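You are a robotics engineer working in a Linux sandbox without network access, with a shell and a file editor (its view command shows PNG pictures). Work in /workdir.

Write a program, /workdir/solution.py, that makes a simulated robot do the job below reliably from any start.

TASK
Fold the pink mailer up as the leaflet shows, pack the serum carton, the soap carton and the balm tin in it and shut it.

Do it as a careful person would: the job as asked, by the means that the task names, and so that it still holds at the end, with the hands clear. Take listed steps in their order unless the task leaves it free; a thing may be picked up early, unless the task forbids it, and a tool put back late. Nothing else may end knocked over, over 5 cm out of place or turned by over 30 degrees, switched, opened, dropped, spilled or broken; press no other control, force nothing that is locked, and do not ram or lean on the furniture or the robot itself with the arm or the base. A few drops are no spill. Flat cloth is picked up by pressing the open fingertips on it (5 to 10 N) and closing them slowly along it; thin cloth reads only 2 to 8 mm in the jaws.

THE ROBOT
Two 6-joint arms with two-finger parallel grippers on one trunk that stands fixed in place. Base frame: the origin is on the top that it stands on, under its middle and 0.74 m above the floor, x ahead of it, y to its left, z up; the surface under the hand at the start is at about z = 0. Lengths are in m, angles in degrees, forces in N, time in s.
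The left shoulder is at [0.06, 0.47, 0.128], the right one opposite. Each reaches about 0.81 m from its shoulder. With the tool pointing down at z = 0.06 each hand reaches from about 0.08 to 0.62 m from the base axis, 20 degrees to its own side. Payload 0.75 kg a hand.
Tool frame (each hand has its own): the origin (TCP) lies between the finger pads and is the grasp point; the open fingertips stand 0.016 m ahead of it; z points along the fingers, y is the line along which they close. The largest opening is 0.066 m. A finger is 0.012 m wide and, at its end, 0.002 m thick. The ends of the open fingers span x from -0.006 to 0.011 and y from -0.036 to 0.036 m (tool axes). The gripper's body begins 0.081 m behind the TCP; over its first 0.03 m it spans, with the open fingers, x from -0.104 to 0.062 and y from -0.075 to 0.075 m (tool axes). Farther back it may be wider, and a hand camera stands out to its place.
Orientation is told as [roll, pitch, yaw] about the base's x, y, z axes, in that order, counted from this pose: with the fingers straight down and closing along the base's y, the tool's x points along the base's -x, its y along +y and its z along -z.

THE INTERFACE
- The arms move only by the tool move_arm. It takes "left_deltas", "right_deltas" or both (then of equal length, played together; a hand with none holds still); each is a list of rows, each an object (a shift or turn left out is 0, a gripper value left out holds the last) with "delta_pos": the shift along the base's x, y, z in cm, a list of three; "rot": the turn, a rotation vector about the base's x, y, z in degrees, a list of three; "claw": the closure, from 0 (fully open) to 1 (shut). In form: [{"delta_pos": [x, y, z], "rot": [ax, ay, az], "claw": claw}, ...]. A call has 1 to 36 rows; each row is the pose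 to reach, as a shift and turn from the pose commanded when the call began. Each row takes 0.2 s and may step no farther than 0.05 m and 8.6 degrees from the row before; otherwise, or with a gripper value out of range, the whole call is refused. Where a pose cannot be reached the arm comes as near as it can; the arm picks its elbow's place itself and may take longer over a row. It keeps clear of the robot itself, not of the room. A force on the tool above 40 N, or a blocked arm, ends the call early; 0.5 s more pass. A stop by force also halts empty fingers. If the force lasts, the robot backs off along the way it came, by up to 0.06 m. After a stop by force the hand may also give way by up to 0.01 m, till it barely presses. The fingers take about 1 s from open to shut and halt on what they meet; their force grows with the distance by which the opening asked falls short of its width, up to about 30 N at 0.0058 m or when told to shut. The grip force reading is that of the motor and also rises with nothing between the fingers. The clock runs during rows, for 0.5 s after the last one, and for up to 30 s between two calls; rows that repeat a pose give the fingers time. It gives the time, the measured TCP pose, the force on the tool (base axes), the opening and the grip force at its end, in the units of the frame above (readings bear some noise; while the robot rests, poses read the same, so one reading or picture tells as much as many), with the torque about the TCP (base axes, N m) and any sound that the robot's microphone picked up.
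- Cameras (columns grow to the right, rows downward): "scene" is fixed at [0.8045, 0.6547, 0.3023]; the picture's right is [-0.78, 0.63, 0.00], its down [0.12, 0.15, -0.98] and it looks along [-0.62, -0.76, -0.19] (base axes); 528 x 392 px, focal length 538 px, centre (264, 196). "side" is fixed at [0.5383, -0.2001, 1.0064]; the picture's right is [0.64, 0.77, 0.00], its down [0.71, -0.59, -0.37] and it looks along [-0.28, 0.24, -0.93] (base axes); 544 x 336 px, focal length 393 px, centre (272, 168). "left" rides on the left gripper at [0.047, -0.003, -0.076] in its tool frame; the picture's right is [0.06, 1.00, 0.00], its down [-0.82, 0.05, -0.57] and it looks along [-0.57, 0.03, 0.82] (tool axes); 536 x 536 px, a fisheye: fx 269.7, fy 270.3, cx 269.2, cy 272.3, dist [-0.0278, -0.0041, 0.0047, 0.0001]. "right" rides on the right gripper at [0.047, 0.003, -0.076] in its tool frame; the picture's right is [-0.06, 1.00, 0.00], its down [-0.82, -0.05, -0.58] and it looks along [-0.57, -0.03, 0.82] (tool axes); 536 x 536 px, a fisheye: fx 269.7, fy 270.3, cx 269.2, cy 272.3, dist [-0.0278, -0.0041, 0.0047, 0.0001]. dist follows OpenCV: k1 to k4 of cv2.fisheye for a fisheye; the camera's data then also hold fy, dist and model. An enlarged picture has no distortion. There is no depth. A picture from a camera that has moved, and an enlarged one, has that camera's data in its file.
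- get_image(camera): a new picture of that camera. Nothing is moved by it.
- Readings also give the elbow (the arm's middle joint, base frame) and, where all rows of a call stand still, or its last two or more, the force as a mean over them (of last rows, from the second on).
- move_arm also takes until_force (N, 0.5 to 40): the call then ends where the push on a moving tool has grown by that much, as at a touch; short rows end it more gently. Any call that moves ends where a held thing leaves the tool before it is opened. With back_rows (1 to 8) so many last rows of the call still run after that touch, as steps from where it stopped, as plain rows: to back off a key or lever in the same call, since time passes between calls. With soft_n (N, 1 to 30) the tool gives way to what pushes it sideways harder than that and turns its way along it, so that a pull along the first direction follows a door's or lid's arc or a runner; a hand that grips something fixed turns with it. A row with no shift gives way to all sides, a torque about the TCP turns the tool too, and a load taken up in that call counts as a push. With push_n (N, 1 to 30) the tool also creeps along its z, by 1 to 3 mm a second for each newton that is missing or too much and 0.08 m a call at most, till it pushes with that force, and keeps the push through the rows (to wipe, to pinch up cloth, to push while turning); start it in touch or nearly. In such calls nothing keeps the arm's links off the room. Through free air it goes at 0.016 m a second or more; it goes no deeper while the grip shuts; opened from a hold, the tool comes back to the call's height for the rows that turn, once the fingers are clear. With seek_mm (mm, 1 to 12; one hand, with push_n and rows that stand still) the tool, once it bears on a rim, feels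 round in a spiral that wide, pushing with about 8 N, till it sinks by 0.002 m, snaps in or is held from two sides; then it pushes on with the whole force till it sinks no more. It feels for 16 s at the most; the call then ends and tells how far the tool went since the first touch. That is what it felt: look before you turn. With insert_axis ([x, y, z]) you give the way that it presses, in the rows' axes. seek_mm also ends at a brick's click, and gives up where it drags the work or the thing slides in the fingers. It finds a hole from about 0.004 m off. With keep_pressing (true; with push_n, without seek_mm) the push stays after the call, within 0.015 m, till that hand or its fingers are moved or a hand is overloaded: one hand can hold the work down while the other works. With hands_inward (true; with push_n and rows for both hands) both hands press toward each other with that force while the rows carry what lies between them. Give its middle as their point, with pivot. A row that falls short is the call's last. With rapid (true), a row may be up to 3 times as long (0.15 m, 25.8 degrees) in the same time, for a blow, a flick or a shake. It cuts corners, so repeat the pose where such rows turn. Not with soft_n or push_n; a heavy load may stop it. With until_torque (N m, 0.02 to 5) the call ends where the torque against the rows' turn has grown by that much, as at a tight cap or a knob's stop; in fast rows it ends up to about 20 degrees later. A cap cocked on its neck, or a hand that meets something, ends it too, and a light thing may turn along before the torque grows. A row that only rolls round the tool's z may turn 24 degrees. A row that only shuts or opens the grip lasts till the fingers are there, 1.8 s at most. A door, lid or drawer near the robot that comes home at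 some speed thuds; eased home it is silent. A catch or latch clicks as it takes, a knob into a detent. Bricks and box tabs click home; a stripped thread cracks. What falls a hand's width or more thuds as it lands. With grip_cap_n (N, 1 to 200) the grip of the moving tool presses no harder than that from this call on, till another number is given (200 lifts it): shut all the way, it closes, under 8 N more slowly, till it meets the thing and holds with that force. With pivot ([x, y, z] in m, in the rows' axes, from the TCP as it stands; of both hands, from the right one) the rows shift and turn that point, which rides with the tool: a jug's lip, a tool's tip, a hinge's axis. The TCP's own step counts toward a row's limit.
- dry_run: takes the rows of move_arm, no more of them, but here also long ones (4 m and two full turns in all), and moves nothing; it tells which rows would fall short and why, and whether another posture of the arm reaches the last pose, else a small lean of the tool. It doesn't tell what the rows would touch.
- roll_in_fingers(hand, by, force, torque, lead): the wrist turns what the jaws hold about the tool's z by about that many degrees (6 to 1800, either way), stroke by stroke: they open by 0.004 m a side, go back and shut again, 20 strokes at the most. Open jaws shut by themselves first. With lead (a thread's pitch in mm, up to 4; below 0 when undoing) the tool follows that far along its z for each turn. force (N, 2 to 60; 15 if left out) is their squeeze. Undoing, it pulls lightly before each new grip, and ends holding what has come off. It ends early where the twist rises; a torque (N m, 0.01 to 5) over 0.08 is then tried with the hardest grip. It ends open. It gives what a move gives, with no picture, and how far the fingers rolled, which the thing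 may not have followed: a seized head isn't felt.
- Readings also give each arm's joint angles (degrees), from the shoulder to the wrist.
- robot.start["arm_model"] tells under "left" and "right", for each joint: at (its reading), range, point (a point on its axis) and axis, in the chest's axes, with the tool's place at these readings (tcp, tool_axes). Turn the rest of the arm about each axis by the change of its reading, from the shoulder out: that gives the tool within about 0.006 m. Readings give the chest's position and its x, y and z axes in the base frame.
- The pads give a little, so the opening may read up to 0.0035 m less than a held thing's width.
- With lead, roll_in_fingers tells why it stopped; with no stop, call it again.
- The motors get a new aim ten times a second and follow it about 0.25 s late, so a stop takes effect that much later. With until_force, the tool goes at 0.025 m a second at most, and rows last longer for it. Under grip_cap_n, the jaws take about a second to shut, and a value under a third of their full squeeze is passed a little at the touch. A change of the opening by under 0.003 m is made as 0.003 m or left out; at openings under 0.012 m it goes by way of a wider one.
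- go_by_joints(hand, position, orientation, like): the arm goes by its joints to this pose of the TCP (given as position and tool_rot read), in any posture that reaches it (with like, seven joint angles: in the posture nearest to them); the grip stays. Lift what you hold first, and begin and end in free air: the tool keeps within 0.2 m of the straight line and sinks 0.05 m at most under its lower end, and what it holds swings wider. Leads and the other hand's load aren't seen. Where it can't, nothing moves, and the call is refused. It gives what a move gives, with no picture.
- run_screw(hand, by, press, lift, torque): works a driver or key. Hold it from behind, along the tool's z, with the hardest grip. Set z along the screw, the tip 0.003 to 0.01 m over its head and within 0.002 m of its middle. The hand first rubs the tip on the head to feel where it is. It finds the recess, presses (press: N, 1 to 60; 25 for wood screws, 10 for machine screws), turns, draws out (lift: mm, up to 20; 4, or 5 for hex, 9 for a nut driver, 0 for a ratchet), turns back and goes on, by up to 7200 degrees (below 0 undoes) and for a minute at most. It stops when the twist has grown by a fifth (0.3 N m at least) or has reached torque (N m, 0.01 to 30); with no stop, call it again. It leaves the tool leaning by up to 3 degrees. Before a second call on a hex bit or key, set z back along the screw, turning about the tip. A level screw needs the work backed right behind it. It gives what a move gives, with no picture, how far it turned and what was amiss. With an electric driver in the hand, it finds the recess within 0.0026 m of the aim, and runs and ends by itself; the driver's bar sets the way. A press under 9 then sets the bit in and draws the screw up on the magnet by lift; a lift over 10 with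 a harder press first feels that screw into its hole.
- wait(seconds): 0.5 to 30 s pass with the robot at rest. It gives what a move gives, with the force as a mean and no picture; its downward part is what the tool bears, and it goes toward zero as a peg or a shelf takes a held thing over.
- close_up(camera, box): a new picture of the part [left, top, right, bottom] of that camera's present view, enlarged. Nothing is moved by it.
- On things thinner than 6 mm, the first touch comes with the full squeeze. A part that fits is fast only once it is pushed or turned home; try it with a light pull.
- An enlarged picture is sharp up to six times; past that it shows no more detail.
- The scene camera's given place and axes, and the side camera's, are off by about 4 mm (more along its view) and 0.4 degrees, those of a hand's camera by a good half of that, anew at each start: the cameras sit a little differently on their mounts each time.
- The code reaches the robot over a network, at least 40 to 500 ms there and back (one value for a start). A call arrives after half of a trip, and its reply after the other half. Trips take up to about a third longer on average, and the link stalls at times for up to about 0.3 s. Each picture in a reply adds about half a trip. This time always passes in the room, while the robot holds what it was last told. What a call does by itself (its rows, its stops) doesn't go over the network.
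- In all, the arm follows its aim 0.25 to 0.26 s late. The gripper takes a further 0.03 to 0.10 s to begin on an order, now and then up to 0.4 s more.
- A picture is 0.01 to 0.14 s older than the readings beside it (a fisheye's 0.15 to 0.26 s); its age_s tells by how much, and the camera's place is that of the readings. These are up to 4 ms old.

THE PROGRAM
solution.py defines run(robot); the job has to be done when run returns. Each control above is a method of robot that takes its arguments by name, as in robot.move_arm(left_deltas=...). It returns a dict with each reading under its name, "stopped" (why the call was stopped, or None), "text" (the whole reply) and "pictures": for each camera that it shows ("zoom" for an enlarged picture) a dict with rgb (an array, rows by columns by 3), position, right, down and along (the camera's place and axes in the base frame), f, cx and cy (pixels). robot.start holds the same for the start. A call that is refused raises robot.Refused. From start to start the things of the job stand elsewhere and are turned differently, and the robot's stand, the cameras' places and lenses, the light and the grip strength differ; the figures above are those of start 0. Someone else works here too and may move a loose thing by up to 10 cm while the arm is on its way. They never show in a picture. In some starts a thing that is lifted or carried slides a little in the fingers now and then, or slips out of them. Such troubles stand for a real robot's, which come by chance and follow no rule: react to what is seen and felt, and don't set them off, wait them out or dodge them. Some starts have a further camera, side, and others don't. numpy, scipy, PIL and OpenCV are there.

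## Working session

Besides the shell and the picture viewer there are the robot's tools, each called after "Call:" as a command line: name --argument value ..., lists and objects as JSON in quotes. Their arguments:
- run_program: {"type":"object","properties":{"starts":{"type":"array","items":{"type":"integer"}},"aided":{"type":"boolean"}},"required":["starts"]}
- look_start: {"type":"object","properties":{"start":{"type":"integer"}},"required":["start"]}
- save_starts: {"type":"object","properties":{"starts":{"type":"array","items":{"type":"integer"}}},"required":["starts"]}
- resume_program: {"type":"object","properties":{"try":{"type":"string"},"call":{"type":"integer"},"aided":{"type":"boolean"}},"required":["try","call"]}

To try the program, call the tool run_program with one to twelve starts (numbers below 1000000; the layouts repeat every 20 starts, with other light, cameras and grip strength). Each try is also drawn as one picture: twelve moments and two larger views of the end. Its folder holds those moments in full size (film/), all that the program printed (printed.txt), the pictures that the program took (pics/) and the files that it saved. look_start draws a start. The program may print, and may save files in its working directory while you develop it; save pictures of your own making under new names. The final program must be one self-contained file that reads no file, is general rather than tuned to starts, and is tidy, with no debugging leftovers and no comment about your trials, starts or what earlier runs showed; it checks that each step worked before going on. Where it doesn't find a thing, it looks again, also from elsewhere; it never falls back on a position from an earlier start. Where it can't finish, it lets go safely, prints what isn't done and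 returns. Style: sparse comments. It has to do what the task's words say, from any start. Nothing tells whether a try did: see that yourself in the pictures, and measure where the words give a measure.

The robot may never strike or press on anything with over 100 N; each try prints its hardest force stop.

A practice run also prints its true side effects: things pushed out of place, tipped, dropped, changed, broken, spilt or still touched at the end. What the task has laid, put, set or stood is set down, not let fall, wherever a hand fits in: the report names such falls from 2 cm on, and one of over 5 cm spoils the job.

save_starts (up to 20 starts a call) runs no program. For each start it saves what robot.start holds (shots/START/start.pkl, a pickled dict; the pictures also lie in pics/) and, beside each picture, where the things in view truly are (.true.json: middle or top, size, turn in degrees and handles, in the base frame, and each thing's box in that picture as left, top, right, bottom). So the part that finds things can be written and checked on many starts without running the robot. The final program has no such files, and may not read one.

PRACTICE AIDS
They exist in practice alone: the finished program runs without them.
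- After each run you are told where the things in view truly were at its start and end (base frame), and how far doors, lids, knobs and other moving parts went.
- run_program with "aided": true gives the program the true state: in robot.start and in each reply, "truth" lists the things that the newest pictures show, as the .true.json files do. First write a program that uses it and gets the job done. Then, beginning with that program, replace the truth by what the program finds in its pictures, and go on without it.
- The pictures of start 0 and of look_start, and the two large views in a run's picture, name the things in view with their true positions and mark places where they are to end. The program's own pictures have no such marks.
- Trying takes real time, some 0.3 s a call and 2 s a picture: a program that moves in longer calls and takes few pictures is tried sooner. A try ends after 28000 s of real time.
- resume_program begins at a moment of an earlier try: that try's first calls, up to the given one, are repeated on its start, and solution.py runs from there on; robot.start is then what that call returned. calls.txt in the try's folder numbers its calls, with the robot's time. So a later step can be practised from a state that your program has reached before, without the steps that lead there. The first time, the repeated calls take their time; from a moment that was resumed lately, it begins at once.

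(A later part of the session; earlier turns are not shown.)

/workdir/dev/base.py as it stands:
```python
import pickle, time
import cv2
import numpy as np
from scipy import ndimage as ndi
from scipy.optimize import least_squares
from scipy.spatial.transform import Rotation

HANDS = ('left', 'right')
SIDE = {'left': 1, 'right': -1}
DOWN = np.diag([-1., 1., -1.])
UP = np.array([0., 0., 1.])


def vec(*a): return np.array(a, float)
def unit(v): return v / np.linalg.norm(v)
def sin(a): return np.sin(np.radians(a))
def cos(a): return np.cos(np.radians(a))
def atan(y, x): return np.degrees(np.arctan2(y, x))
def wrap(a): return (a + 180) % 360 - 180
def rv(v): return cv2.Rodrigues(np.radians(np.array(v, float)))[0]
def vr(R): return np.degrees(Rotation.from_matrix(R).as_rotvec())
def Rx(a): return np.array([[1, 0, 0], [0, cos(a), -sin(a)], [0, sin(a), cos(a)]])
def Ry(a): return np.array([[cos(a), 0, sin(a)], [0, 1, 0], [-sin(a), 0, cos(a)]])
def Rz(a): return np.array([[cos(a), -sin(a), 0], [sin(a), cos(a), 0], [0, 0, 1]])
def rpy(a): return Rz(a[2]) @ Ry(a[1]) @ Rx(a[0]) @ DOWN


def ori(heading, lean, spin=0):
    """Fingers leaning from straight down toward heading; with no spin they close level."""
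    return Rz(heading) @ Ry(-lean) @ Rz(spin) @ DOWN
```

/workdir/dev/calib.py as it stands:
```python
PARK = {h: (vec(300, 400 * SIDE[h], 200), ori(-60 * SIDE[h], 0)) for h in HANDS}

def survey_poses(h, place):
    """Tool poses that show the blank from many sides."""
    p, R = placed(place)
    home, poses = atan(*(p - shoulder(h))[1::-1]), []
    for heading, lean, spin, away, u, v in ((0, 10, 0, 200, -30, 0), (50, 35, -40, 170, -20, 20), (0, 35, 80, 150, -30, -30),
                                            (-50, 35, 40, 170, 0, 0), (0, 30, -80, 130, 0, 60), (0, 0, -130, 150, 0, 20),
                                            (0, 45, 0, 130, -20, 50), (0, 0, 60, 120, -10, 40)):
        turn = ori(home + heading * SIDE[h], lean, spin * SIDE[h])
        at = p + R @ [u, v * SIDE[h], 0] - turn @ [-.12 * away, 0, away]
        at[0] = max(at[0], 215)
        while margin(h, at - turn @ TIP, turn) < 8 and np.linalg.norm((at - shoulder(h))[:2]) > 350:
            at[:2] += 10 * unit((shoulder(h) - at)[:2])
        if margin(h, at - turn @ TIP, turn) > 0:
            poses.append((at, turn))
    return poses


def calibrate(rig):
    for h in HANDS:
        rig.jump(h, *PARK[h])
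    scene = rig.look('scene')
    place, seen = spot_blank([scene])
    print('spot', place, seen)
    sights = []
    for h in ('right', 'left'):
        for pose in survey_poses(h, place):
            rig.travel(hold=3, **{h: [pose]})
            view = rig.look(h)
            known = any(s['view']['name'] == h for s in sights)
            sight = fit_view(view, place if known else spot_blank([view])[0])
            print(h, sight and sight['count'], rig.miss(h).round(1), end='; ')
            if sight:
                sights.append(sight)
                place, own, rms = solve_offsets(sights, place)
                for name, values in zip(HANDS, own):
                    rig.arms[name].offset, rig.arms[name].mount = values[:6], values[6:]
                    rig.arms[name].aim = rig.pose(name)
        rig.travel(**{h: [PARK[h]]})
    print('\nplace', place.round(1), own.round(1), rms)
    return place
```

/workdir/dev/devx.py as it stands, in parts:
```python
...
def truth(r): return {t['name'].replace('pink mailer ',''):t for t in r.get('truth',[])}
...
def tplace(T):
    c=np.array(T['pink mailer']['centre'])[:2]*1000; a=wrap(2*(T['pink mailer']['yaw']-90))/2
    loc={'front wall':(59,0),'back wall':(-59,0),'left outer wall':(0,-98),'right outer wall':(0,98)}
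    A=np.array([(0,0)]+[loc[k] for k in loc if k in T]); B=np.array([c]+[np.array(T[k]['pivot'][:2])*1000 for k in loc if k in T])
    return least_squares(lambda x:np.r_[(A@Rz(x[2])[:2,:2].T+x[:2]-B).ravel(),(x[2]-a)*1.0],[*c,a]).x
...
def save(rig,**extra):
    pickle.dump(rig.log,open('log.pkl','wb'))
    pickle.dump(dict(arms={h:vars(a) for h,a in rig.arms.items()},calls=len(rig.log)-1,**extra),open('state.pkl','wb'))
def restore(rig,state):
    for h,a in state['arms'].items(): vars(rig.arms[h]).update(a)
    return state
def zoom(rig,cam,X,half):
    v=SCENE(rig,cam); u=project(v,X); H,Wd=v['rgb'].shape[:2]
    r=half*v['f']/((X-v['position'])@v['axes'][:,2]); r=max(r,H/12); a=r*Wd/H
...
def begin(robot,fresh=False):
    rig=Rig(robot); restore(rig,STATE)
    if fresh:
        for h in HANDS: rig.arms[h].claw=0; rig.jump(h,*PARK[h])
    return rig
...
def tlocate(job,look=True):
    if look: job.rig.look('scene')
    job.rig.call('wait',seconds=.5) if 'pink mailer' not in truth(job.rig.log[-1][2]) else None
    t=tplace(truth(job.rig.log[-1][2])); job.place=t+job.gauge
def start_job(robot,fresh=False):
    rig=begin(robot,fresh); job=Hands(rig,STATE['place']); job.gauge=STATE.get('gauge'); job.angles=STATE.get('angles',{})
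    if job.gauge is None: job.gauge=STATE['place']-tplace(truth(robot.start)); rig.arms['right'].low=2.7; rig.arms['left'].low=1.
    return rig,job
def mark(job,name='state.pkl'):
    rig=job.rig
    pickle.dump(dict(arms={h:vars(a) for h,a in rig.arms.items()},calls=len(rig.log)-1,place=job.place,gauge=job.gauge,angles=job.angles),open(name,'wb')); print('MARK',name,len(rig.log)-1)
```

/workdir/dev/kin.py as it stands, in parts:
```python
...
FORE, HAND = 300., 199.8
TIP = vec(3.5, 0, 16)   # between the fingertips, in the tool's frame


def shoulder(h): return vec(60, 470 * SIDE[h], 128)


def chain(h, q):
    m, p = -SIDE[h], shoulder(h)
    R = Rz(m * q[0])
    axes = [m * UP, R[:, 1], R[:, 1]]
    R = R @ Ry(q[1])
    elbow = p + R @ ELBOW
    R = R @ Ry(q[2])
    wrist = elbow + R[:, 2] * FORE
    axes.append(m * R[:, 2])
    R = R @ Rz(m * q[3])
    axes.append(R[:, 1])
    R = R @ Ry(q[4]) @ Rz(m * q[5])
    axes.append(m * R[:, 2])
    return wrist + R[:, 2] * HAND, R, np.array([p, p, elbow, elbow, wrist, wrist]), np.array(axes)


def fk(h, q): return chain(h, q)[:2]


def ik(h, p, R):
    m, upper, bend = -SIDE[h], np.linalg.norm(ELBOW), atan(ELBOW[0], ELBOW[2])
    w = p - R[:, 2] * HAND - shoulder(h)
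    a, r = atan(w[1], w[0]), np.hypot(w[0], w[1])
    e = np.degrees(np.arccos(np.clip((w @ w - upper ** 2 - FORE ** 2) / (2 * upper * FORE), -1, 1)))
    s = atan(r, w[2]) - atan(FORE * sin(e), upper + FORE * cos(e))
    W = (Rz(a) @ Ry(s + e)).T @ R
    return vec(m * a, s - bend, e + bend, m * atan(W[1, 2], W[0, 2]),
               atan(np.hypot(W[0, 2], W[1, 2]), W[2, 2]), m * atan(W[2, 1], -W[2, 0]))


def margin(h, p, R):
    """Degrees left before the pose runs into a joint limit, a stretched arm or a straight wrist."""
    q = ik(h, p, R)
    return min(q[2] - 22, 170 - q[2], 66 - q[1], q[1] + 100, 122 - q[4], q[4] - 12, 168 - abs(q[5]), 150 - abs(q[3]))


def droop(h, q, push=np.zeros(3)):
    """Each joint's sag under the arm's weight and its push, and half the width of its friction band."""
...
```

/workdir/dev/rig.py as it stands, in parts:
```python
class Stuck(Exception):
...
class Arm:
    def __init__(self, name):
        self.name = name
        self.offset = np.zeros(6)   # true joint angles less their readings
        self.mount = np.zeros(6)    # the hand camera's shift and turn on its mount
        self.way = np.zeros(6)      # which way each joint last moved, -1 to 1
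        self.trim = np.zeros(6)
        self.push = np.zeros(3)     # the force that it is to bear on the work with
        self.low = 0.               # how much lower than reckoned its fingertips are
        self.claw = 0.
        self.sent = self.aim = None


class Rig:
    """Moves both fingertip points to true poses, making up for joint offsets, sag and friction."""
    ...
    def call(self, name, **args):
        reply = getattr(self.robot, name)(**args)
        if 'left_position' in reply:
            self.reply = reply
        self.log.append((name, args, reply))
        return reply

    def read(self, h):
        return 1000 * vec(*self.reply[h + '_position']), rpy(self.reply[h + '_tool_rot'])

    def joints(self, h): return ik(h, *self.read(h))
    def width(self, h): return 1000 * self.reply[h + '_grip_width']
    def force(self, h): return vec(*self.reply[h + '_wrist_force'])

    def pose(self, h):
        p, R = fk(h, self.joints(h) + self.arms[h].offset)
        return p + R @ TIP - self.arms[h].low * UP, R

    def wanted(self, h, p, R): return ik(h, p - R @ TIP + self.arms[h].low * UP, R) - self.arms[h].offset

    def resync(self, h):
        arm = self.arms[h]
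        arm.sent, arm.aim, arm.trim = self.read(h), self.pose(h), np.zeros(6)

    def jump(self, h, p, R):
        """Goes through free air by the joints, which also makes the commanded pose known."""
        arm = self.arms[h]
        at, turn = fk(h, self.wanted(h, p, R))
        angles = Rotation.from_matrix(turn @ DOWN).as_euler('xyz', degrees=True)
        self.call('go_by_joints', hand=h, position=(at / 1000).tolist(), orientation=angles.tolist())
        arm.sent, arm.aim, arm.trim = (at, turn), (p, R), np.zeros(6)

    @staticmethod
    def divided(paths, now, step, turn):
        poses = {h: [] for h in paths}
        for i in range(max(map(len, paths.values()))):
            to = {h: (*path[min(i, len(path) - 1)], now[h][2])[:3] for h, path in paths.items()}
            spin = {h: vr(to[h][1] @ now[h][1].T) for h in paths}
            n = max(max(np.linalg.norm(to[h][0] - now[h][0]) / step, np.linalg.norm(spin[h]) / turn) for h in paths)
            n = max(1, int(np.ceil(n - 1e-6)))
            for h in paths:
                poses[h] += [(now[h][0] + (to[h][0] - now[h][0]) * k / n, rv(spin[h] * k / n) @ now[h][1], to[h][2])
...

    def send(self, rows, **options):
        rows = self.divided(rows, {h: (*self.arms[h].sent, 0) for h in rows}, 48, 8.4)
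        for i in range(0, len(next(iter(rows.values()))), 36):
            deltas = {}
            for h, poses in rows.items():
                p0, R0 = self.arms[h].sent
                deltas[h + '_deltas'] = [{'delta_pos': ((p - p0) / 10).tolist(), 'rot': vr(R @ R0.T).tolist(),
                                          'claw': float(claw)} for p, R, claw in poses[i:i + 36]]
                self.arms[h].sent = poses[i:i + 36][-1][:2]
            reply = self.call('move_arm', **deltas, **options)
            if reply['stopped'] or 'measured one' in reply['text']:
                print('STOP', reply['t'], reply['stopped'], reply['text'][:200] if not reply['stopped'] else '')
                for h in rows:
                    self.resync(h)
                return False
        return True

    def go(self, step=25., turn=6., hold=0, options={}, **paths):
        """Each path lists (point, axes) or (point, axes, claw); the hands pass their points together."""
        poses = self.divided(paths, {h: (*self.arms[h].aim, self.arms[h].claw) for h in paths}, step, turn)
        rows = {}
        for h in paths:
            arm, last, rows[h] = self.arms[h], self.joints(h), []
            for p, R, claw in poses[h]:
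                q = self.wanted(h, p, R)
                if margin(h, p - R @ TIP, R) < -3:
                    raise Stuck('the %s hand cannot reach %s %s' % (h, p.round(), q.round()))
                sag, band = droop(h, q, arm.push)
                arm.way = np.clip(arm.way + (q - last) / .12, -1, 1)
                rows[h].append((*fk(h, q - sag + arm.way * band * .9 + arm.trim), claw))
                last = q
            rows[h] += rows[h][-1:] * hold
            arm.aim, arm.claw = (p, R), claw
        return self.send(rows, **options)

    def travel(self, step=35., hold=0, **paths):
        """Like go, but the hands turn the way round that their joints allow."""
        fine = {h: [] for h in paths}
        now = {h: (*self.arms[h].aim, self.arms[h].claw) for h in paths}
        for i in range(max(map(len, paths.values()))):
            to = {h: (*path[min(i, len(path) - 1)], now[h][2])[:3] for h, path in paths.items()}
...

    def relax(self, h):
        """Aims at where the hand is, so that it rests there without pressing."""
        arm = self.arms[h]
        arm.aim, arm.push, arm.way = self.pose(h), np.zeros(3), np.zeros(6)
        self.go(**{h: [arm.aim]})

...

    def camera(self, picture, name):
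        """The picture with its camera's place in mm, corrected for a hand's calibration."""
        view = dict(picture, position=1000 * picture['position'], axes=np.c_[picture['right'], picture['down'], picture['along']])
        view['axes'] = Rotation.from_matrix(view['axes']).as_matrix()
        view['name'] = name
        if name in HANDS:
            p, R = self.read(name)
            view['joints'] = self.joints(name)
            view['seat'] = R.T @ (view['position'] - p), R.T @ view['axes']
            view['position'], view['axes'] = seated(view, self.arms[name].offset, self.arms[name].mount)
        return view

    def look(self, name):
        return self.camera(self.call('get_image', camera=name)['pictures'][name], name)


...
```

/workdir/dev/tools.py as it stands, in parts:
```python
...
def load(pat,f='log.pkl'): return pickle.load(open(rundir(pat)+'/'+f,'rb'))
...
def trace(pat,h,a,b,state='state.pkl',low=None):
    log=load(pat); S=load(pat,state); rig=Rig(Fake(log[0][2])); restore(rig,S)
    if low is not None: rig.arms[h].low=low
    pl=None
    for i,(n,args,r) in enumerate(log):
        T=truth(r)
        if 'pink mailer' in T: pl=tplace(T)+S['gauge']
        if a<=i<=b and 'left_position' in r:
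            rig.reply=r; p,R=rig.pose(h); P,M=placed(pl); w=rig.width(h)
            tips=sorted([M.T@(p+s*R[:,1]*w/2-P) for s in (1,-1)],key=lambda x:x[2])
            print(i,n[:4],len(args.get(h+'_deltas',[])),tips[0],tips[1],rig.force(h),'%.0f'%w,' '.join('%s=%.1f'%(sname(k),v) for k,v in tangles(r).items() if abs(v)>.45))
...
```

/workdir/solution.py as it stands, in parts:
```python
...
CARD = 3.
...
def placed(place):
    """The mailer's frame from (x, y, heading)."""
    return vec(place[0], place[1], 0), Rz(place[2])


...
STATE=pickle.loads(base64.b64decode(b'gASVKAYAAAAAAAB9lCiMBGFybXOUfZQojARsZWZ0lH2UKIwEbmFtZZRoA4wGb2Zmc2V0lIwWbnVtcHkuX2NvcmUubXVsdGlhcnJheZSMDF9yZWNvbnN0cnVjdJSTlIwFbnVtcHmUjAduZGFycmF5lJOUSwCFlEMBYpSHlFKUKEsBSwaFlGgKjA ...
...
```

```bash
cd /workdir; python3 - <<'E'
s=open('dev/rig.py').read()
i=s.index("    @staticmethod\n    def divided"); j=s.index("    def relax(self, h):")
s=s[:i]+'''    def send(self, rows, **options):
        rows = divided(rows, {h: self.arms[h].sent for h in rows}, 48, 8.4)
        for i in range(0, len(next(iter(rows.values()))), 36):
            deltas = {}
            for h, poses in rows.items():
                p0, R0 = self.arms[h].sent[:2]
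                deltas[h + '_deltas'] = [{'delta_pos': ((to.at - p0) / 10).tolist(), 'rot': vr(to.axes @ R0.T).tolist(),
                                          'claw': float(np.clip(1 - to.width / OPEN, 0, 1))} for to in poses[i:i + 36]]
                self.arms[h].sent = poses[i:i + 36][-1]
            reply = self.call('move_arm', **deltas, **options)
            if reply['stopped'] or 'measured one' in reply['text']:
                print('STOP', reply['t'], reply['stopped'], reply['text'][:200] if not reply['stopped'] else '')
                for h in rows:
                    self.resync(h)
                return False
        return True

    def go(self, step=25., turn=6., hold=0, options={}, **paths):
        """The hands pass the poses of their paths together."""
        rows = {}
        for h, poses in divided(paths, {h: self.arms[h].aim for h in paths}, step, turn).items():
            arm, last, rows[h] = self.arms[h], self.joints(h), []
            for to in poses:
                q = self.wanted(h, to)
                if margin(h, to) < -3:
                    raise Stuck('the %s hand cannot reach %s %s' % (h, to.at.round(), q.round()))
                arm.way, last = np.clip(arm.way + (q - last) / .12, -1, 1), q
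                rows[h].append(self.command(h, to))
            rows[h] += rows[h][-1:] * hold
        for h in paths:
            self.arms[h].aim = paths[h][-1]
        return self.send(rows, **options)

    def command(self, h, to):
        arm, q = self.arms[h], self.wanted(h, to)
        sag, band = droop(h, q, to.push)
        return Pose(*fk(h, q - sag + arm.way * band * .9 + arm.trim), to.width)

    def travel(self, step=35., hold=0, **paths):
        """Like go, but the hands turn the way round that their joints allow."""
        fine, now = {h: [] for h in paths}, {h: self.arms[h].aim for h in paths}
        for i in range(max(map(len, paths.values()))):
            to = {h: path[min(i, len(path) - 1)] for h, path in paths.items()}
            ends = {h: [ik(h, *pose.tool) for pose in (now[h], to[h])] for h in paths}
            n = max(max(np.linalg.norm(to[h].at - now[h].at) / step, abs(b - a).max() / 7) for h, (a, b) in ends.items())
            for h, (a, b) in ends.items():
                for t in np.linspace(0, 1, int(n) + 2)[1:]:
                    pose = now[h].toward(to[h], t)
                    fine[h].append(pose.but(axes=fk(h, a + t * (b - a))[1]) if abs(a - b)[[3, 5]].max() > 60 else pose)
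            now = to
        return self.go(step=45, turn=8, hold=hold, **fine)

    def miss(self, h): return self.pose(h).at - self.arms[h].aim.at

    def settle(self, *hands, tolerance=.8, tries=3):
        """Works the last few millimetres off in free air."""
        for _ in range(tries):
            rows = {}
            for h in hands:
                arm = self.arms[h]
                if np.linalg.norm(self.miss(h)) > tolerance:
                    error = self.wanted(h, arm.aim) - self.joints(h)
                    error[abs(error) < [.04, .04, .05, .15, .1, .5]] = 0
                    onward = error * arm.way > .8 * abs(error)
                    arm.trim = np.clip(arm.trim + error * np.where(onward, 1, .4), -1, 1)
                    arm.way = np.where(error != 0, np.sign(error), arm.way)
                    rows[h] = [self.command(h, arm.aim)]
            if rows:
                self.send(rows)

'''+s[s.index("    def camera(self, picture, name):"):]
s=s.replace('''def margin(h, p, R):
    """Degrees left before the pose runs into a joint limit, a stretched arm or a straight wrist."""
    q = ik(h, p, R)''','''def margin(h, pose):
    """Degrees left before the pose runs into a joint limit, a stretched arm or a straight wrist."""
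    q = ik(h, *pose.tool)''')
k=open('dev/kin.py').read()
k=k.replace('''def margin(h, p, R):
    """Degrees left before the pose runs into a joint limit, a stretched arm or a straight wrist."""
    q = ik(h, p, R)''','''def margin(h, pose):
    """Degrees left before the pose runs into a joint limit, a stretched arm or a straight wrist."""
    q = ik(h, *pose.tool)''')
k=k.replace("TIP = vec(3.5, 0, 16)   # between the fingertips, in the tool's frame\n",'''TIP = vec(3.5, 0, 16)   # between the fingertips, in the tool's frame
OPEN = 66.


class Pose(NamedTuple):
    """A hand's state: the point between its fingertips, its axes, its opening and the force it bears on the work with."""
    at: np.ndarray
    axes: np.ndarray
    width: float = OPEN
    push: np.ndarray = np.zeros(3)

    @property
    def tool(self): return self.at - self.axes @ TIP, self.axes
    def but(self, **changes): return self._replace(**changes)
    def moved(self, by): return Pose(self.at + by, self.axes, self.width)
    def within(self, p, R): return Pose(p + R @ self.at, R @ self.axes, self.width, R @ self.push)

    def toward(self, to, t):
        return Pose(self.at + t * (to.at - self.at), rv(t * vr(to.axes @ self.axes.T)) @ self.axes,
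                    self.width + t * (to.width - self.width), self.push + t * (to.push - self.push))


def divided(paths, now, step, turn):
    """Cuts the hands' paths into equally many short steps."""
    poses = {h: [] for h in paths}
    for i in range(max(map(len, paths.values()))):
        to = {h: path[min(i, len(path) - 1)] for h, path in paths.items()}
        n = max(max(np.linalg.norm(to[h].at - now[h].at) / step, np.linalg.norm(vr(to[h].axes @ now[h].axes.T)) / turn)
                for h in paths)
        n = max(1, int(np.ceil(n - 1e-6)))
        for h in paths:
            poses[h] += [now[h].toward(to[h], k / n) for k in range(1, n + 1)]
        now = to
    return poses
''')
open('dev/kin.py','w').write(k)
b=open('dev/base.py').read().replace("import cv2\n","from typing import NamedTuple\nimport cv2\n");open('dev/base.py','w').write(b)
s=s.replace("        self.push = np.zeros(3)     # the force that it is to bear on the work with\n","").replace("        self.claw = 0.\n","")
i=s.index("    def pose(self, h):"); j=s.index("    def send(self")
s=s[:i]+'''    def pose(self, h):
        p, R = fk(h, self.joints(h) + self.arms[h].offset)
        return Pose(p + R @ TIP - self.arms[h].low * UP, R, self.width(h))

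    def wanted(self, h, to): return ik(h, *to.moved(self.arms[h].low * UP).tool) - self.arms[h].offset

    def resync(self, h):
        arm = self.arms[h]
        width = arm.aim.width if arm.aim else OPEN
        arm.sent, arm.aim, arm.trim = Pose(*self.read(h), width), self.pose(h).but(width=width), np.zeros(6)

    def jump(self, h, to):
        """Goes through free air by the joints, which also makes the commanded pose known."""
        arm = self.arms[h]
        at, turn = fk(h, self.wanted(h, to))
        angles = Rotation.from_matrix(turn @ DOWN).as_euler('xyz', degrees=True)
        self.call('go_by_joints', hand=h, position=(at / 1000).tolist(), orientation=angles.tolist())
        arm.sent, arm.aim, arm.trim = Pose(at, turn, arm.aim.width), to.but(width=arm.aim.width), np.zeros(6)

'''+s[j:]
open('dev/rig.py','w').write(s)
c=open('dev/calib.py').read()
c=c.replace("(vec(300, 400 * SIDE[h], 200), ori(-60 * SIDE[h], 0))","Pose(vec(300, 400 * SIDE[h], 200), ori(-60 * SIDE[h], 0))").replace("margin(h, at - turn @ TIP, turn)","margin(h, Pose(at, turn))").replace("poses.append((at, turn))","poses.append(Pose(at, turn))").replace("rig.jump(h, *PARK[h])","rig.jump(h, PARK[h])")
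open('dev/calib.py','w').write(c)
d=open('dev/devx.py').read()
d=d.replace("""    for h,a in state['arms'].items(): vars(rig.arms[h]).update(a)
""","""    for h,a in state['arms'].items():
        vars(rig.arms[h]).update(a)
        for k in ('aim','sent'): setattr(rig.arms[h],k,Pose(*a[k]))
""").replace("rig.arms[h].claw=0; rig.jump(h,*PARK[h])","rig.jump(h,PARK[h])").replace("p,R=rig.pose(h);","p,R=rig.pose(h)[:2];")
d=d.replace("{h:vars(a) for h,a in rig.arms.items()}","{h:dict(vars(a),aim=tuple(a.aim),sent=tuple(a.sent)) for h,a in rig.arms.items()}")
open('dev/devx.py','w').write(d)
t=open('dev/tools.py').read().replace("p,R=rig.pose(h);","p,R=rig.pose(h)[:2];");open('dev/tools.py','w').write(t)
E
cat > dev/job.py <<'E'


# ---------------------------------------------------------------- handling

def other(h): return HANDS[h == 'left']


def by_lower_tip(point, axes, width=OPEN, push=np.zeros(3)):
    """The pose that brings the lower of the two fingertips to this point."""
    return Pose(point + axes[:, 1] * np.sign(axes[2, 1]) * width / 2, axes, width, push)


class Hands:
    """Moves given in the mailer's frame."""

    def __init__(self, rig, place):
        self.rig, self.place, self.angles = rig, place, {}

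    def world(self, paths): return {h: [to.within(*placed(self.place)) for to in path] for h, path in paths.items()}

    def local(self, pose):
        p, R = placed(self.place)
        return pose.within(-R.T @ p, R.T)

    def aim(self, h): return self.local(self.rig.arms[h].aim)
    def pose(self, h): return self.local(self.rig.pose(h))

    def go(self, step=25., turn=6., hold=0, options={}, **paths):
        return self.rig.go(step, turn, hold, options, **self.world(paths))

    def travel(self, hold=0, **paths):
        return self.rig.travel(hold=hold, **self.world(paths))

    def rise(self, h, z):
        now = self.aim(h)
        self.go(**{h: [now.moved(4 * UP), now.moved(max(z - now.at[2], 4) * UP)]})

    def land(self, h, to, start=70):
        """Comes down on what lies at this pose, and learns the fingertips' height from the touch."""
        self.travel(**{h: [to.moved(start * UP)]})
        self.go(step=15, **{h: [to.moved(14 * UP), to.moved(7 * UP)]})
        self.rig.settle(h, tries=2)
        self.go(step=2.5, **{h: [to.moved(-UP), to.moved(-UP).but(push=-5 * UP)]})
        self.rig.arms[h].low += self.pose(h).at[2] - to.at[2]
        print('land', h, round(self.rig.arms[h].low, 1), self.rig.force(h), end='; ')

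    def pin(self, h, u, v, lean=40, force=22, start=90):
        """Holds the mailer down with the shut fingertips."""
        to = Pose(vec(u, v, CARD + 5 * sin(lean)), ori(-90 * SIDE[h], lean), 0)
        self.land(h, to, start)
        self.go(**{h: [to.but(push=-force * UP)]})

    def lift(self, h, hinge, out, length, spin, angle, force=7):
        """Raises a flat panel by the friction of one fingertip on its edge, till the crease takes a set."""
        axes = ori(atan(-out[1], -out[0]), 8, spin)
        def at(a, r, force=0., down=0.):
            way = out * cos(a) + UP * sin(a)
            return by_lower_tip(hinge + r * way - down * UP, axes, 42, -force * way - 2 * down * UP)
        self.land(h, at(0, length + 5))
        self.go(step=3, **{h: [at(0, length + 5, 0, .8), at(0, length - 3, 0, .8)] + [at(0, length - 3, f, .8) for f in (force / 2, force)]})
        self.tell('bite %s %s' % (self.pose(h).at, self.rig.force(h)))
        self.go(step=5, **{h: [at(a, length - 3, force) for a in np.r_[4:angle + 1:4]]})
        self.tell('top %s' % self.rig.force(h))
        self.go(step=6, **{h: [at(angle, length - 2), at(angle - 4, length + 14)]})

    def fold(self, h, hinge, out, length, spin, angle, dwell=3, lean=35):
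        """Gets a fingertip under a raised panel and pushes it over."""
        axes = ori(atan(-out[1], -out[0]), lean, spin)
        def at(a, r): return by_lower_tip(hinge + (r * cos(a) + 1.5 * sin(a)) * out + (1.5 + r * sin(a) - 1.5 * cos(a)) * UP, axes)
        self.go(step=15, **{h: [at(40, length + 28), at(6, length + 18)]})
        self.go(step=8, hold=dwell, **{h: [at(a, length - 13) for a in np.linspace(8, angle, 19)]})
        self.tell('pressed')
        self.go(step=10, **{h: [at(a, length - 13) for a in np.linspace(angle, 75, 8)] + [at(70, length + 20)]})

    def crease_front_ear(self, h):
        """Sweeps the ear round its upright hinge with one finger and pinches it against the wall."""
        s = SIDE[h]
        axes, hinge = ori(-90 * s, 10 if s < 0 else 18), vec(60, 94.5 * s, 40)
        def at(a, r=40): return Pose(hinge + r * vec(-sin(a), s * cos(a), 0) + [OPEN / 2, 0, 0], axes)
        self.travel(**{h: [at(-35).moved(60 * UP)]})
        self.go(step=12, **{h: [at(a) for a in np.r_[-35:131:11]]})
        self.tell('swept')
        pinch = Pose(hinge + [-2, -35 * s, 0], axes, 0)
        self.go(step=5, hold=8, **{h: [pinch]})
        self.tell('pinched %.1f' % self.rig.width(h))
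        self.go(step=5, **{h: [at(135)]})
        self.go(step=12, **{h: [at(a) for a in (115, 95, 75)]})
        self.rise(h, 100)
E
cat > dev/f1.py <<'E'
def run(robot):
    rig,job=start_job(robot,True)
    try:
        job.pin('left',-22,45); tlocate(job); job.tell('pinned')
        job.lift('right',vec(59,45,0),vec(1,0,0),61.3,90,52); job.tell('lifted')
        if tangles(rig.reply).get('front',0)<10: return
        job.fold('right',vec(59,-35,0),vec(1,0,0),61.3,90,164); job.tell('front'); job.rise('right',110); mark(job,'s1.pkl')
        for h in ('right','left'):
            s=SIDE[h]
            if h=='left':
                job.rise('left',110); job.travel(left=[job.aim('left').moved(vec(60,150,0))]); job.pin('right',-22,-45); tlocate(job)
            job.crease_front_ear(h); job.tell('front ear')
            job.lift(h,vec(-22,162.5*s,0),vec(0,s,0),62.7,90*s,108); job.tell('lifted'); job.rise(h,110)
            job.rise(other(h),20); job.pin(other(h),-88,-45*s,start=20); tlocate(job); job.tell('pinned')
            a=(h,vec(-88,94.5*s,0),vec(0,s,0),55.8,90*s)
            job.lift(*a,56); job.tell('lifted')
            job.fold(*a,176,6); job.tell('ear'); job.rise(h,110); mark(job,'s%d.pkl'%(2.5+s/2))
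        rig.look('scene'); job.tell()
    finally: mark(job); pickle.dump(rig.log,open('log.pkl','wb'))
E
./mk f1.py '009*'; cat > dev/sim.py <<'E'
# offline dry run of solution.py against an ideal robot: catches exceptions, reach and hand-to-hand clearance
import sys,pickle,os,io,contextlib
os.makedirs('/tmp/dry',exist_ok=True); os.chdir('/tmp/dry')
exec(compile(open('/workdir/solution.py').read(),'/workdir/solution.py','exec'))
exec(open('/workdir/dev/handmodel.py').read())
start=pickle.load(open('/workdir/runs/023_start4/log.pkl','rb'))[0][2]
class Ideal:
    class Refused(Exception): pass
    def __init__(s):
        s.start=start; s.n=0; s.t=0; s.rig=None
        s.cmd={h:(1000*vec(*start[h+'_position']),rpy(start[h+'_tool_rot'])) for h in HANDS}; s.w={h:66. for h in HANDS}
        if len(sys.argv)>1 and sys.argv[1]=='resume':
            s.cmd={h:STATE['arms'][h]['sent'][:2] for h in HANDS}; s.w={h:STATE['arms'][h]['sent'][2] for h in HANDS}; s.start=s.reply()
    def reply(s):
        r=dict(start,t=s.t,stopped=None,text='')
        for h in HANDS:
            p,R=s.cmd[h]
            if s.rig:
                q=ik(h,p,R); a=s.rig.arms[h]; sag,band=droop(h,q,a.aim.push); p,R=fk(h,q+sag-a.way*band*.9-a.trim)
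            r[h+'_position']=list(p/1000); r[h+'_tool_rot']=list(Rotation.from_matrix(R@DOWN).as_euler('xyz',degrees=True)); r[h+'_grip_width']=s.w[h]/1000
        return r
    def move_arm(s,left_deltas=None,right_deltas=None,**k):
        s.n+=1; base=dict(s.cmd); worst=(99,0)
        for i in range(len(left_deltas or right_deltas)):
            for h,d in (('left',left_deltas),('right',right_deltas)):
                if d: s.cmd[h]=(base[h][0]+10*vec(*d[i]['delta_pos']),rv(d[i]['rot'])@base[h][1]); s.w[h]=66*(1-d[i]['claw'])
            s.t+=.2
            true={h:fk(h,ik(h,*s.cmd[h])+STATE['arms'][h]['offset']) for h in HANDS}
            worst=min(worst,(clearance({h:Pose(p+R@TIP,R,s.w[h]) for h,(p,R) in true.items()}),i))
        s.t+=.5
        if worst[0]<15: print('\n!! call',s.n,'hands clear by %.0f at row %d'%worst,file=sys.stderr)
        return s.reply()
    def go_by_joints(s,hand,position,orientation): s.n+=1; s.cmd[hand]=(1000*vec(*position),rpy(orientation)); return s.reply()
    def wait(s,seconds): s.n+=1; s.t+=seconds; return s.reply()
    def get_image(s,camera): s.n+=1; return s.reply()
    def close_up(s,camera,box): s.n+=1; r=s.reply(); r['pictures']={'zoom':r['pictures'][camera]}; return r
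_i=Rig.__init__
def _init(self,robot): _i(self,robot); robot.rig=self
Rig.__init__=_init
_ta=tangles
def tangles(r): return {k:45. for k in _ta(r)}
def tell(rig,tag=''): print('[%d %s]'%(len(rig.log)-1,tag.split()[0] if tag else ''),end=' ',file=sys.stderr)
R=Ideal()
with contextlib.redirect_stdout(io.StringIO()): run(R)
print('\ndry ok',R.n,'calls',round(R.t),'s')
E
cat > dev/handmodel.py <<'E'
from scipy.spatial import cKDTree
def _box(x0,x1,y0,y1,z0,z1,st=8):
    g=[np.linspace(a,b,max(2,int(abs(b-a)/st)+1)) for a,b in ((x0,x1),(y0,y1),(z0,z1))]
    P=np.stack(np.meshgrid(*g,indexing='ij'),-1); m=np.ones(P.shape[:3],bool); m[1:-1,1:-1,1:-1]=False
    return P[m]
_BODY=np.r_[_box(-33,33,-75,75,-112,-88),_box(15,58,-11,11,-104,-80),_box(-125,-72,-25,25,-148,-97),_box(-72,-30,-15,15,-150,-125),_box(-32,32,-32,32,-245,-112,12)]
def _finger(w):
    out=[]
    for z in np.arange(0,-89,-4.):
        x0,x1=-np.interp(-z,[0,58],[5,31]),np.interp(-z,[0,58],[5,24]); y0=w/2+np.interp(-z,[0,58],[0,5.5]); y1=w/2+np.interp(-z,[0,45],[2,24])
        out+=[(x,y*s,z) for x in np.linspace(x0,x1,4) for y in (y0,y1) for s in (1,-1)]
    return np.array(out)
def hand_points(h,pose,arm=True):
    P=pose.at+np.r_[_BODY,_finger(pose.width)]@pose.axes.T
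    return P
def clearance(poses):
    if np.linalg.norm(poses['left'].at-poses['right'].at)>380: return 99
    return cKDTree(hand_points('left',poses['left'])).query(hand_points('right',poses['right']),distance_upper_bound=99)[0].min()
E
python3 dev/sim.py
```

```text
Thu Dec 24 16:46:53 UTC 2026

dry ok 83 calls 168 s[7 pinned] 
!! call 11 hands clear by 11 at row 5
[11 bite] 
!! call 12 hands clear by 7 at row 12
[12 top] 
!! call 13 hands clear by 15 at row 0
[13 lifted] [15 pressed] [16 front] [19 swept] [20 pinched] [23 front] [27 bite] [28 top] [29 lifted] [36 pinned] [40 bite] [41 top] [42 lifted] [44 pressed] [45 ear] [55 swept] [56 pinched] [59 front] [63 bite] [64 top] [65 lifted] [72 pinned] [76 bite] [77 top] [78 lifted] [80 pressed] [81 ear] [83 ] 
```

Call:
run_program --starts '[4]' --aided true

```text
start 4: the program ran to its end; ended at 30 s after 15 calls; force stops 0; side effects: mailer is still touched; picture: runs/024_start4/film.png
truly, at the start (base frame, m): pink mailer middle [0.277, -0.128, 0.002], turned 93.0 degrees; serum carton middle [0.198, 0.23, 0.024], turned 88.0 degrees; pink mailer inside top [0.273, -0.128, 0.003], turned 93.0 degrees; soap carton middle [0.268, 0.228, 0.02], turned 81.0 degrees; balm tin middle [0.341, 0.213, 0.02], turned 85.0 degrees; pink mailer right outer wall middle [0.27, 0.001, 0.002], turned to -0.0 degrees (shut 90.0, open 0.0); pink mailer right front ear middle [0.358, -0.001, 0.002], turned to -0.0 degrees (shut 90.0, open 0.0); pink mailer front wall middle [0.366, -0.122, 0.002], turned to 0.0 degrees (shut 90.0, open 0.0); pink mailer right wall top middle [0.268, 0.035, 0.002], turned to 0.0 degrees (shut 90.0, open 0.0); pink mailer right back ear middle [0.182, -0.012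, 0.002], turned to 0.0 degrees (shut 90.0, open 0.0); pink mailer back wall middle [0.188, -0.133, 0.002], turned to -0.0 degrees (shut 90.0, open 0.0); pink mailer right inner wall middle [0.266, 0.068, 0.002], turned to 0.0 degrees (shut 90.0, open 0.0); order board middle [0.27, 0.224, 0.005], turned 85.0 degrees; pink mailer left outer wall middle [0.285, -0.256, 0.002], turned to -0.0 degrees (shut 90.0, open 0.0); pink mailer right lid wing middle [0.093, -0.029, 0.002], turned to 0.0 degrees (shut 90.0, open 0.0); pink mailer left front ear middle [0.373, -0.243, 0.002], turned to -0.0 degrees (shut 90.0, open 0.0)
truly, at the end (base frame, m): pink mailer middle [0.275, -0.128, 0.002], turned 93.0 degrees; serum carton middle [0.198, 0.23, 0.024], turned 88.0 degrees; pink mailer inside top [0.271, -0.128, 0.003], turned 93.0 degrees; soap carton middle [0.268, 0.228, 0.02], turned 81.0 degrees; balm tin middle [0.341, 0.213, 0.02], turned 85.0 degrees; pink mailer right outer wall middle [0.269, 0.001, 0.002], turned to 0.1 degrees (shut 90.0, open 0.0); pink mailer front wall middle [0.365, -0.124, 0.002], turned to 0.0 degrees (shut 90.0, open 0.0); pink mailer back wall middle [0.186, -0.132, 0.002], turned to 0.0 degrees (shut 90.0, open 0.0); pink mailer right back ear middle [0.181, -0.011, 0.002], turned to 0.0 degrees (shut 90.0, open 0.0); pink mailer right front ear middle [0.358, -0.003, 0.002], turned to 0.0 degrees (shut 90.0, open 0.0); pink mailer right wall top middle [0.267, 0.035, 0.002], turned to -0.0 degrees (shut 90.0, open 0.0); pink mailer right inner wall middle [0.266, 0.068, 0.002], turned to -0.0 degrees (shut 90.0, open 0.0); pink mailer lid middle [0.098, -0.137, 0.002], turned to -0.0 degrees (shut 90.0, open 0.0); pink mailer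 right lid wing middle [0.092, -0.027, 0.002], turned to 0.0 degrees (shut 90.0, open 0.0); pink mailer left front ear middle [0.369, -0.245, 0.002], turned to 0.0 degrees (shut 90.0, open 0.0); pink mailer left outer wall middle [0.282, -0.257, 0.002], turned to 0.2 degrees (shut 90.0, open 0.0)
truly, parts that move: pink mailer right outer wall turns from 90 (shut) to 0 (open) degrees: -0 at the start, -0 to 0.1 on the way, 0.1 at the end; pink mailer right front ear turns from 90 (shut) to 0 (open) degrees: -0 at the start, -0 to -0 on the way, 0 at the end; pink mailer front wall turns from 90 (shut) to 0 (open) degrees: 0 at the start, 0 to 0.1 on the way, 0 at the end; pink mailer right wall top turns from 90 (shut) to 0 (open) degrees: 0 at the start, 0 to 0 on the way, -0 at the end; pink mailer right back ear turns from 90 (shut) to 0 (open) degrees: 0 at the start, 0 to 0 on the way, 0 at the end; pink mailer back wall turns from 90 (shut) to 0 (open) degrees: -0 at the start, -0 to -0 on the way, 0 at the end; pink mailer right inner wall turns from 90 (shut) to 0 (open) degrees: 0 at the start, 0 to 0 on the way, -0 at the end; pink mailer left outer wall turns from 90 (shut) to 0 (open) degrees: -0 at the start, -0 to 0.2 on the way, 0.2 at the end
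land left 1.3 [0.  2.3 5.7]; 9 pinned [ 277.  -127.8    3.4] z2 t0 
land right 2.8 [ 0.2 -1.1  8.9]; 13 bite [98.3 44.4  3.1] [7.  5.2 1.4] [ 277.  -127.8    3.4] z2 t0 
14 top [ 2.5  3.4 -0.3] [ 275.2 -128.     2.7] z2 t0 
15 lifted [ 275.2 -128.     2.7] z2 t0 
MARK state.pkl 15
```

```bash
cd /workdir; cat > dev/f2.py <<'E'
def trial(job,h,hinge,out,length,spin,lean,width,bite,force,zs):
    rig=job.rig
    axes=ori(atan(-out[1],-out[0]),lean,spin)
    def at(r,z,f=0.,down=0.): return by_lower_tip(hinge+r*out+z*UP,axes,width,-f*out-down*UP)
    job.land(h,at(length+5,0),start=20)
    job.go(step=3,**{h:[at(length+5,-.8,0,1.6),at(length-bite,-.8,0,1.6),at(length-bite,-.8,force,1.6)]})
    print('\nlean',lean,'w',width,'bite',bite,'f',force)
    def show(z):
        p,Q,w,_=job.pose(h); t=tplace(truth(rig.reply))+job.gauge-job.place
        print('  ',z,p-Q[:,1]*np.sign(Q[2,1])*w/2,rig.force(h),'%.1f'%(61.3*sin(tangles(rig.reply).get('front',0))),t[[0,2]])
    show(-.8)
    for z in zs:
        job.go(**{h:[at(length-bite,z,force)]}); show(z)
    job.go(step=8,**{h:[at(length+12,20)]})
    tlocate(job,False)
def run(robot):
    rig,job=start_job(robot,True)
    try:
        job.pin('left',-22,45); tlocate(job); job.tell('pinned')
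        a=('right',vec(59,40,0),vec(1,0,0),61.3,90)
        job.travel(right=[by_lower_tip(vec(125,40,70),ori(180,10,90))])
        for c in [(8,42,3,7),(8,66,3,7),(4,66,3,7),(8,42,10,0),(8,66,10,0)]:
            trial(job,*a,*c,[0,1,2,3,4,6])
    finally: mark(job); pickle.dump(rig.log,open('log.pkl','wb'))
E
./mk f2.py '009*'
```

```text
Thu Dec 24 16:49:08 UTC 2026
```

Call:
run_program --starts '[4]' --aided true

```text
start 4: the program ran to its end; ended at 86 s after 72 calls; force stops 0; side effects: mailer is still touched; picture: runs/025_start4/film.png
truly, at the start (base frame, m): pink mailer middle [0.277, -0.128, 0.002], turned 93.0 degrees; serum carton middle [0.198, 0.23, 0.024], turned 88.0 degrees; pink mailer inside top [0.273, -0.128, 0.003], turned 93.0 degrees; soap carton middle [0.268, 0.228, 0.02], turned 81.0 degrees; balm tin middle [0.341, 0.213, 0.02], turned 85.0 degrees; pink mailer right outer wall middle [0.27, 0.001, 0.002], turned to -0.0 degrees (shut 90.0, open 0.0); pink mailer right front ear middle [0.358, -0.001, 0.002], turned to -0.0 degrees (shut 90.0, open 0.0); pink mailer front wall middle [0.366, -0.122, 0.002], turned to 0.0 degrees (shut 90.0, open 0.0); pink mailer right wall top middle [0.268, 0.035, 0.002], turned to 0.0 degrees (shut 90.0, open 0.0); pink mailer right back ear middle [0.182, -0.012, 0.002], turned to 0.0 degrees (shut 90.0, open 0.0); pink mailer back wall middle [0.188, -0.133, 0.002], turned to -0.0 degrees (shut 90.0, open 0.0); pink mailer right inner wall middle [0.266, 0.068, 0.002], turned to 0.0 degrees (shut 90.0, open 0.0); order board middle [0.27, 0.224, 0.005], turned 85.0 degrees; pink mailer left outer wall middle [0.285, -0.256, 0.002], turned to -0.0 degrees (shut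 90.0, open 0.0); pink mailer right lid wing middle [0.093, -0.029, 0.002], turned to 0.0 degrees (shut 90.0, open 0.0); pink mailer left front ear middle [0.373, -0.243, 0.002], turned to -0.0 degrees (shut 90.0, open 0.0)
truly, at the end (base frame, m): pink mailer middle [0.272, -0.13, 0.002], turned 91.0 degrees; serum carton middle [0.198, 0.23, 0.024], turned 88.0 degrees; pink mailer inside top [0.268, -0.13, 0.003], turned 91.0 degrees; soap carton middle [0.268, 0.228, 0.02], turned 81.0 degrees; balm tin middle [0.341, 0.213, 0.02], turned 85.0 degrees; pink mailer front wall middle [0.362, -0.129, 0.002], turned to 0.4 degrees (shut 90.0, open 0.0); pink mailer right outer wall middle [0.271, -0.001, 0.002], turned to 0.0 degrees (shut 90.0, open 0.0); pink mailer back wall middle [0.183, -0.132, 0.002], turned to 0.0 degrees (shut 90.0, open 0.0); pink mailer right front ear middle [0.359, -0.008, 0.002], turned to 0.0 degrees (shut 90.0, open 0.0); pink mailer right back ear middle [0.182, -0.01, 0.002], turned to 0.0 degrees (shut 90.0, open 0.0); pink mailer right wall top middle [0.27, 0.033, 0.002], turned to -0.0 degrees (shut 90.0, open 0.0); pink mailer right inner wall middle [0.27, 0.066, 0.002], turned to -0.0 degrees (shut 90.0, open 0.0); pink mailer left front ear middle [0.362, -0.25, 0.002], turned to -0.0 degrees (shut 90.0, open 0.0); pink mailer lid middle [0.095, -0.133, 0.002], turned to -0.0 degrees (shut 90.0, open 0.0); pink mailer right lid wing middle [0.092, -0.023, 0.002], turned to 0.0 degrees (shut 90.0, open 0.0); pink mailer left outer wall middle [0.274, -0.259, 0.002], turned to 0.4 degrees (shut 90.0, open 0.0)
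truly, parts that move: pink mailer right outer wall turns from 90 (shut) to 0 (open) degrees: -0 at the start, -0 to -0 on the way, 0 at the end; pink mailer right front ear turns from 90 (shut) to 0 (open) degrees: -0 at the start, -0 to -0 on the way, 0 at the end; pink mailer front wall turns from 90 (shut) to 0 (open) degrees: 0 at the start, 0 to 5.1 on the way, 0.4 at the end; pink mailer right wall top turns from 90 (shut) to 0 (open) degrees: 0 at the start, 0 to 0 on the way, -0 at the end; pink mailer right back ear turns from 90 (shut) to 0 (open) degrees: 0 at the start, 0 to 0 on the way, 0 at the end; pink mailer back wall turns from 90 (shut) to 0 (open) degrees: -0 at the start, -0 to -0 on the way, 0 at the end; pink mailer right inner wall turns from 90 (shut) to 0 (open) degrees: 0 at the start, 0 to 0 on the way, -0 at the end; pink mailer left outer wall turns from 90 (shut) to 0 (open) degrees: -0 at the start, -0 to 0.4 on the way, 0.4 at the end
land left 1.3 [0.1 1.  5.5]; 9 pinned [ 277.8 -128.2    3.2] z2 t0 
land right 2.7 [0.5 0.  8.4]; 
lean 8 w 42 bite 3 f 7
   -0.8 [118.9  39.4   0.3] [6.3 2.5 2. ] 0.0 [0. 0.]
   0 [118.7  39.2   0.8] [ 2.4 -2.9 -0.4] 0.5 [0. 0.]
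   1 [118.7  39.2   0.2] [ 1.1 -1.2 -1.1] 0.0 [-0.2  0. ]
   2 [118.7  39.3   0.5] [ 4.1  1.  -1.2] 0.1 [-0.2  0. ]
   3 [118.6  39.4   1.4] [ 4.9  0.8 -2.1] 1.1 [-0.2  0. ]
   4 [118.8  39.4   2.3] [ 4.5  2.8 -1.9] 1.9 [-0.2  0. ]
   6 [118.8  39.5   4.3] [ 4.1  0.4 -2.4] 3.8 [-0.4  0. ]
land right 2.9 [-0.2 -0.9  9.7]; 
lean 8 w 66 bite 3 f 7
   -0.8 [119.1  39.3   0.1] [5.6 3.9 2.8] 0.9 [0. 0.]
   0 [118.6  38.7   1.5] [ 2.6 -2.  -0.6] 2.6 [-0.4 -0.2]
   1 [118.4  38.6   0.5] [ 1.2 -1.7 -0.5] 1.5 [-0.4 -0.2]
   2 [118.4  38.6   0.6] [ 4.5  2.4 -2. ] 1.5 [-0.4 -0.2]
   3 [118.4  38.6   0.7] [ 7.   4.4 -1.6] 1.6 [-0.4 -0.2]
   4 [118.2  38.6   1.3] [ 8.   3.3 -1.3] 2.2 [-0.4 -0.2]
   6 [118.1  38.1   2.6] [ 5.1  1.  -1.9] 3.1 [-0.4 -0.3]
land right 2.4 [-0.6 -0.8 12.1]; 
lean 4 w 66 bite 3 f 7
   -0.8 [119.2  39.1   0.3] [5.5 2.4 2.7] 0.5 [0. 0.]
   0 [118.1  38.5   0.5] [ 4.9  1.  -0.8] 0.6 [-1.  0.]
   1 [118.   38.2   0.8] [ 2.8 -1.4 -0.4] 1.0 [-1.2 -0.2]
   2 [118.1  38.2   1.4] [ 1.5 -2.3 -1. ] 1.6 [-1.2 -0.2]
   3 [117.8  38.2   2.4] [ 2.4  0.  -1.1] 2.6 [-1.2 -0.2]
   4 [117.8  38.2   2.7] [ 2.4 -0.4 -1.5] 2.9 [-1.2 -0.2]
   6 [117.9  38.1   3.2] [ 2.3 -1.4 -1.5] 3.3 [-1.2 -0.2]
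land right 2.7 [-0.2  0.5 10.1]; 
lean 8 w 42 bite 10 f 0
   -0.8 [118.8  38.3   0.2] [6.3 4.8 0.2] 0.6 [-0.2 -0.2]
   0 [118.7  37.9   0.3] [ 6.8  3.8 -0.6] 0.6 [-0.8 -0.5]
   1 [117.9  36.8   0.5] [ 6.2  3.  -1.2] 0.7 [-1.8 -1. ]
   2 [117.6  36.    0.4] [ 6.6  3.  -1.5] 1.0 [-2.  -1.2]
   3 [117.6  35.9   0.7] [ 6.4  1.7 -2. ] 1.2 [-2.  -1.2]
   4 [117.7  35.8   2. ] [ 6.1  3.2 -2.6] 2.1 [-2.  -1.3]
   6 [117.5  35.8   3.3] [ 6.6  3.7 -2.5] 3.6 [-2.  -1.3]
land right 2.6 [-0.4  0.   8.9]; 
lean 8 w 66 bite 10 f 0
   -0.8 [118.8  36.9   0.6] [ 7.8  3.4 -0.5] 0.3 [-0.2 -0.3]
   0 [118.6  36.4   0.6] [ 5.8  2.  -2. ] 0.3 [-0.2 -0.3]
   1 [118.6  35.9   1. ] [ 3.5  0.6 -1.3] 0.7 [-0.4 -0.5]
   2 [118.3  36.3   1.4] [ 3.2 -1.  -0.4] 1.3 [-1.  -0.5]
   3 [118.4  36.    2.9] [ 3.8 -0.2 -0.9] 3.0 [-1.  -0.5]
   4 [118.3  36.    3.4] [ 5.   1.5 -3.2] 3.4 [-1.  -0.5]
   6 [118.4  36.3   6.3] [ 4.2  0.8 -2.8] 5.4 [-1.  -0.5]
MARK state.pkl 72
```

```bash
cd /workdir; python3 - <<'E'
s=open('dev/rig.py').read()
s=s.replace("def go(self, step=25., turn=6., hold=0, options={}, **paths):","def go(self, step=25., turn=6., hold=0, lead=.9, **paths):")
s=s.replace('''"""The hands pass the poses of their paths together."""''','''"""The hands pass the poses of their paths together; lead is the share of the joints' friction made up for."""''')
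s=s.replace("rows[h].append(self.command(h, to))","rows[h].append(self.command(h, to, lead))").replace("return self.send(rows, **options)","return self.send(rows)")
s=s.replace("def command(self, h, to):","def command(self, h, to, lead=.9):").replace("band * .9 + arm.trim), to.width)","band * lead + arm.trim), to.width)")
open('dev/rig.py','w').write(s)
s=open('dev/job.py').read()
s=s.replace("""    def go(self, step=25., turn=6., hold=0, options={}, **paths):
        return self.rig.go(step, turn, hold, options, **self.world(paths))""","""    def go(self, step=25., turn=6., hold=0, lead=.9, **paths):
        return self.rig.go(step, turn, hold, lead, **self.world(paths))""")
s=s.replace("angle, force=7):","angle, force=9):").replace("lean=40, force=22","lean=40, force=28")
s=s.replace("""        self.go(step=3, **{h: [at(0, length + 5, 0, .8), at(0, length - 3, 0, .8)] + [at(0, length - 3, f, .8) for f in (force / 2, force)]})
""","""        self.go(step=3, **{h: [at(0, length + 5, 0, .8), at(0, length - 3, 0, .8)]})
        self.go(lead=0, **{h: [at(0, length - 3, f, .8) for f in (force / 2, force)]})
""").replace("self.go(step=5, **{h: [at(a, length - 3, force) for a in np.r_[4:angle + 1:4]]})","self.go(lead=0, **{h: [at(a, length - 3, force) for a in np.r_[1:8:1.5, 10:angle + 1:4]]})")
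open('dev/job.py','w').write(s)
E
sed -i "s/job.lift('right',vec(59,45,0)/job.lift('right',vec(59,40,0)/" dev/f1.py; ./mk f1.py '009*'; python3 dev/sim.py 2>&1 | grep -a '!!\|dry\|rror'
```

```text
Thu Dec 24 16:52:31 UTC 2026
!! call 13 hands clear by 11 at row 15
!! call 14 hands clear by 13 at row 0
dry ok 88 calls 173 s
```

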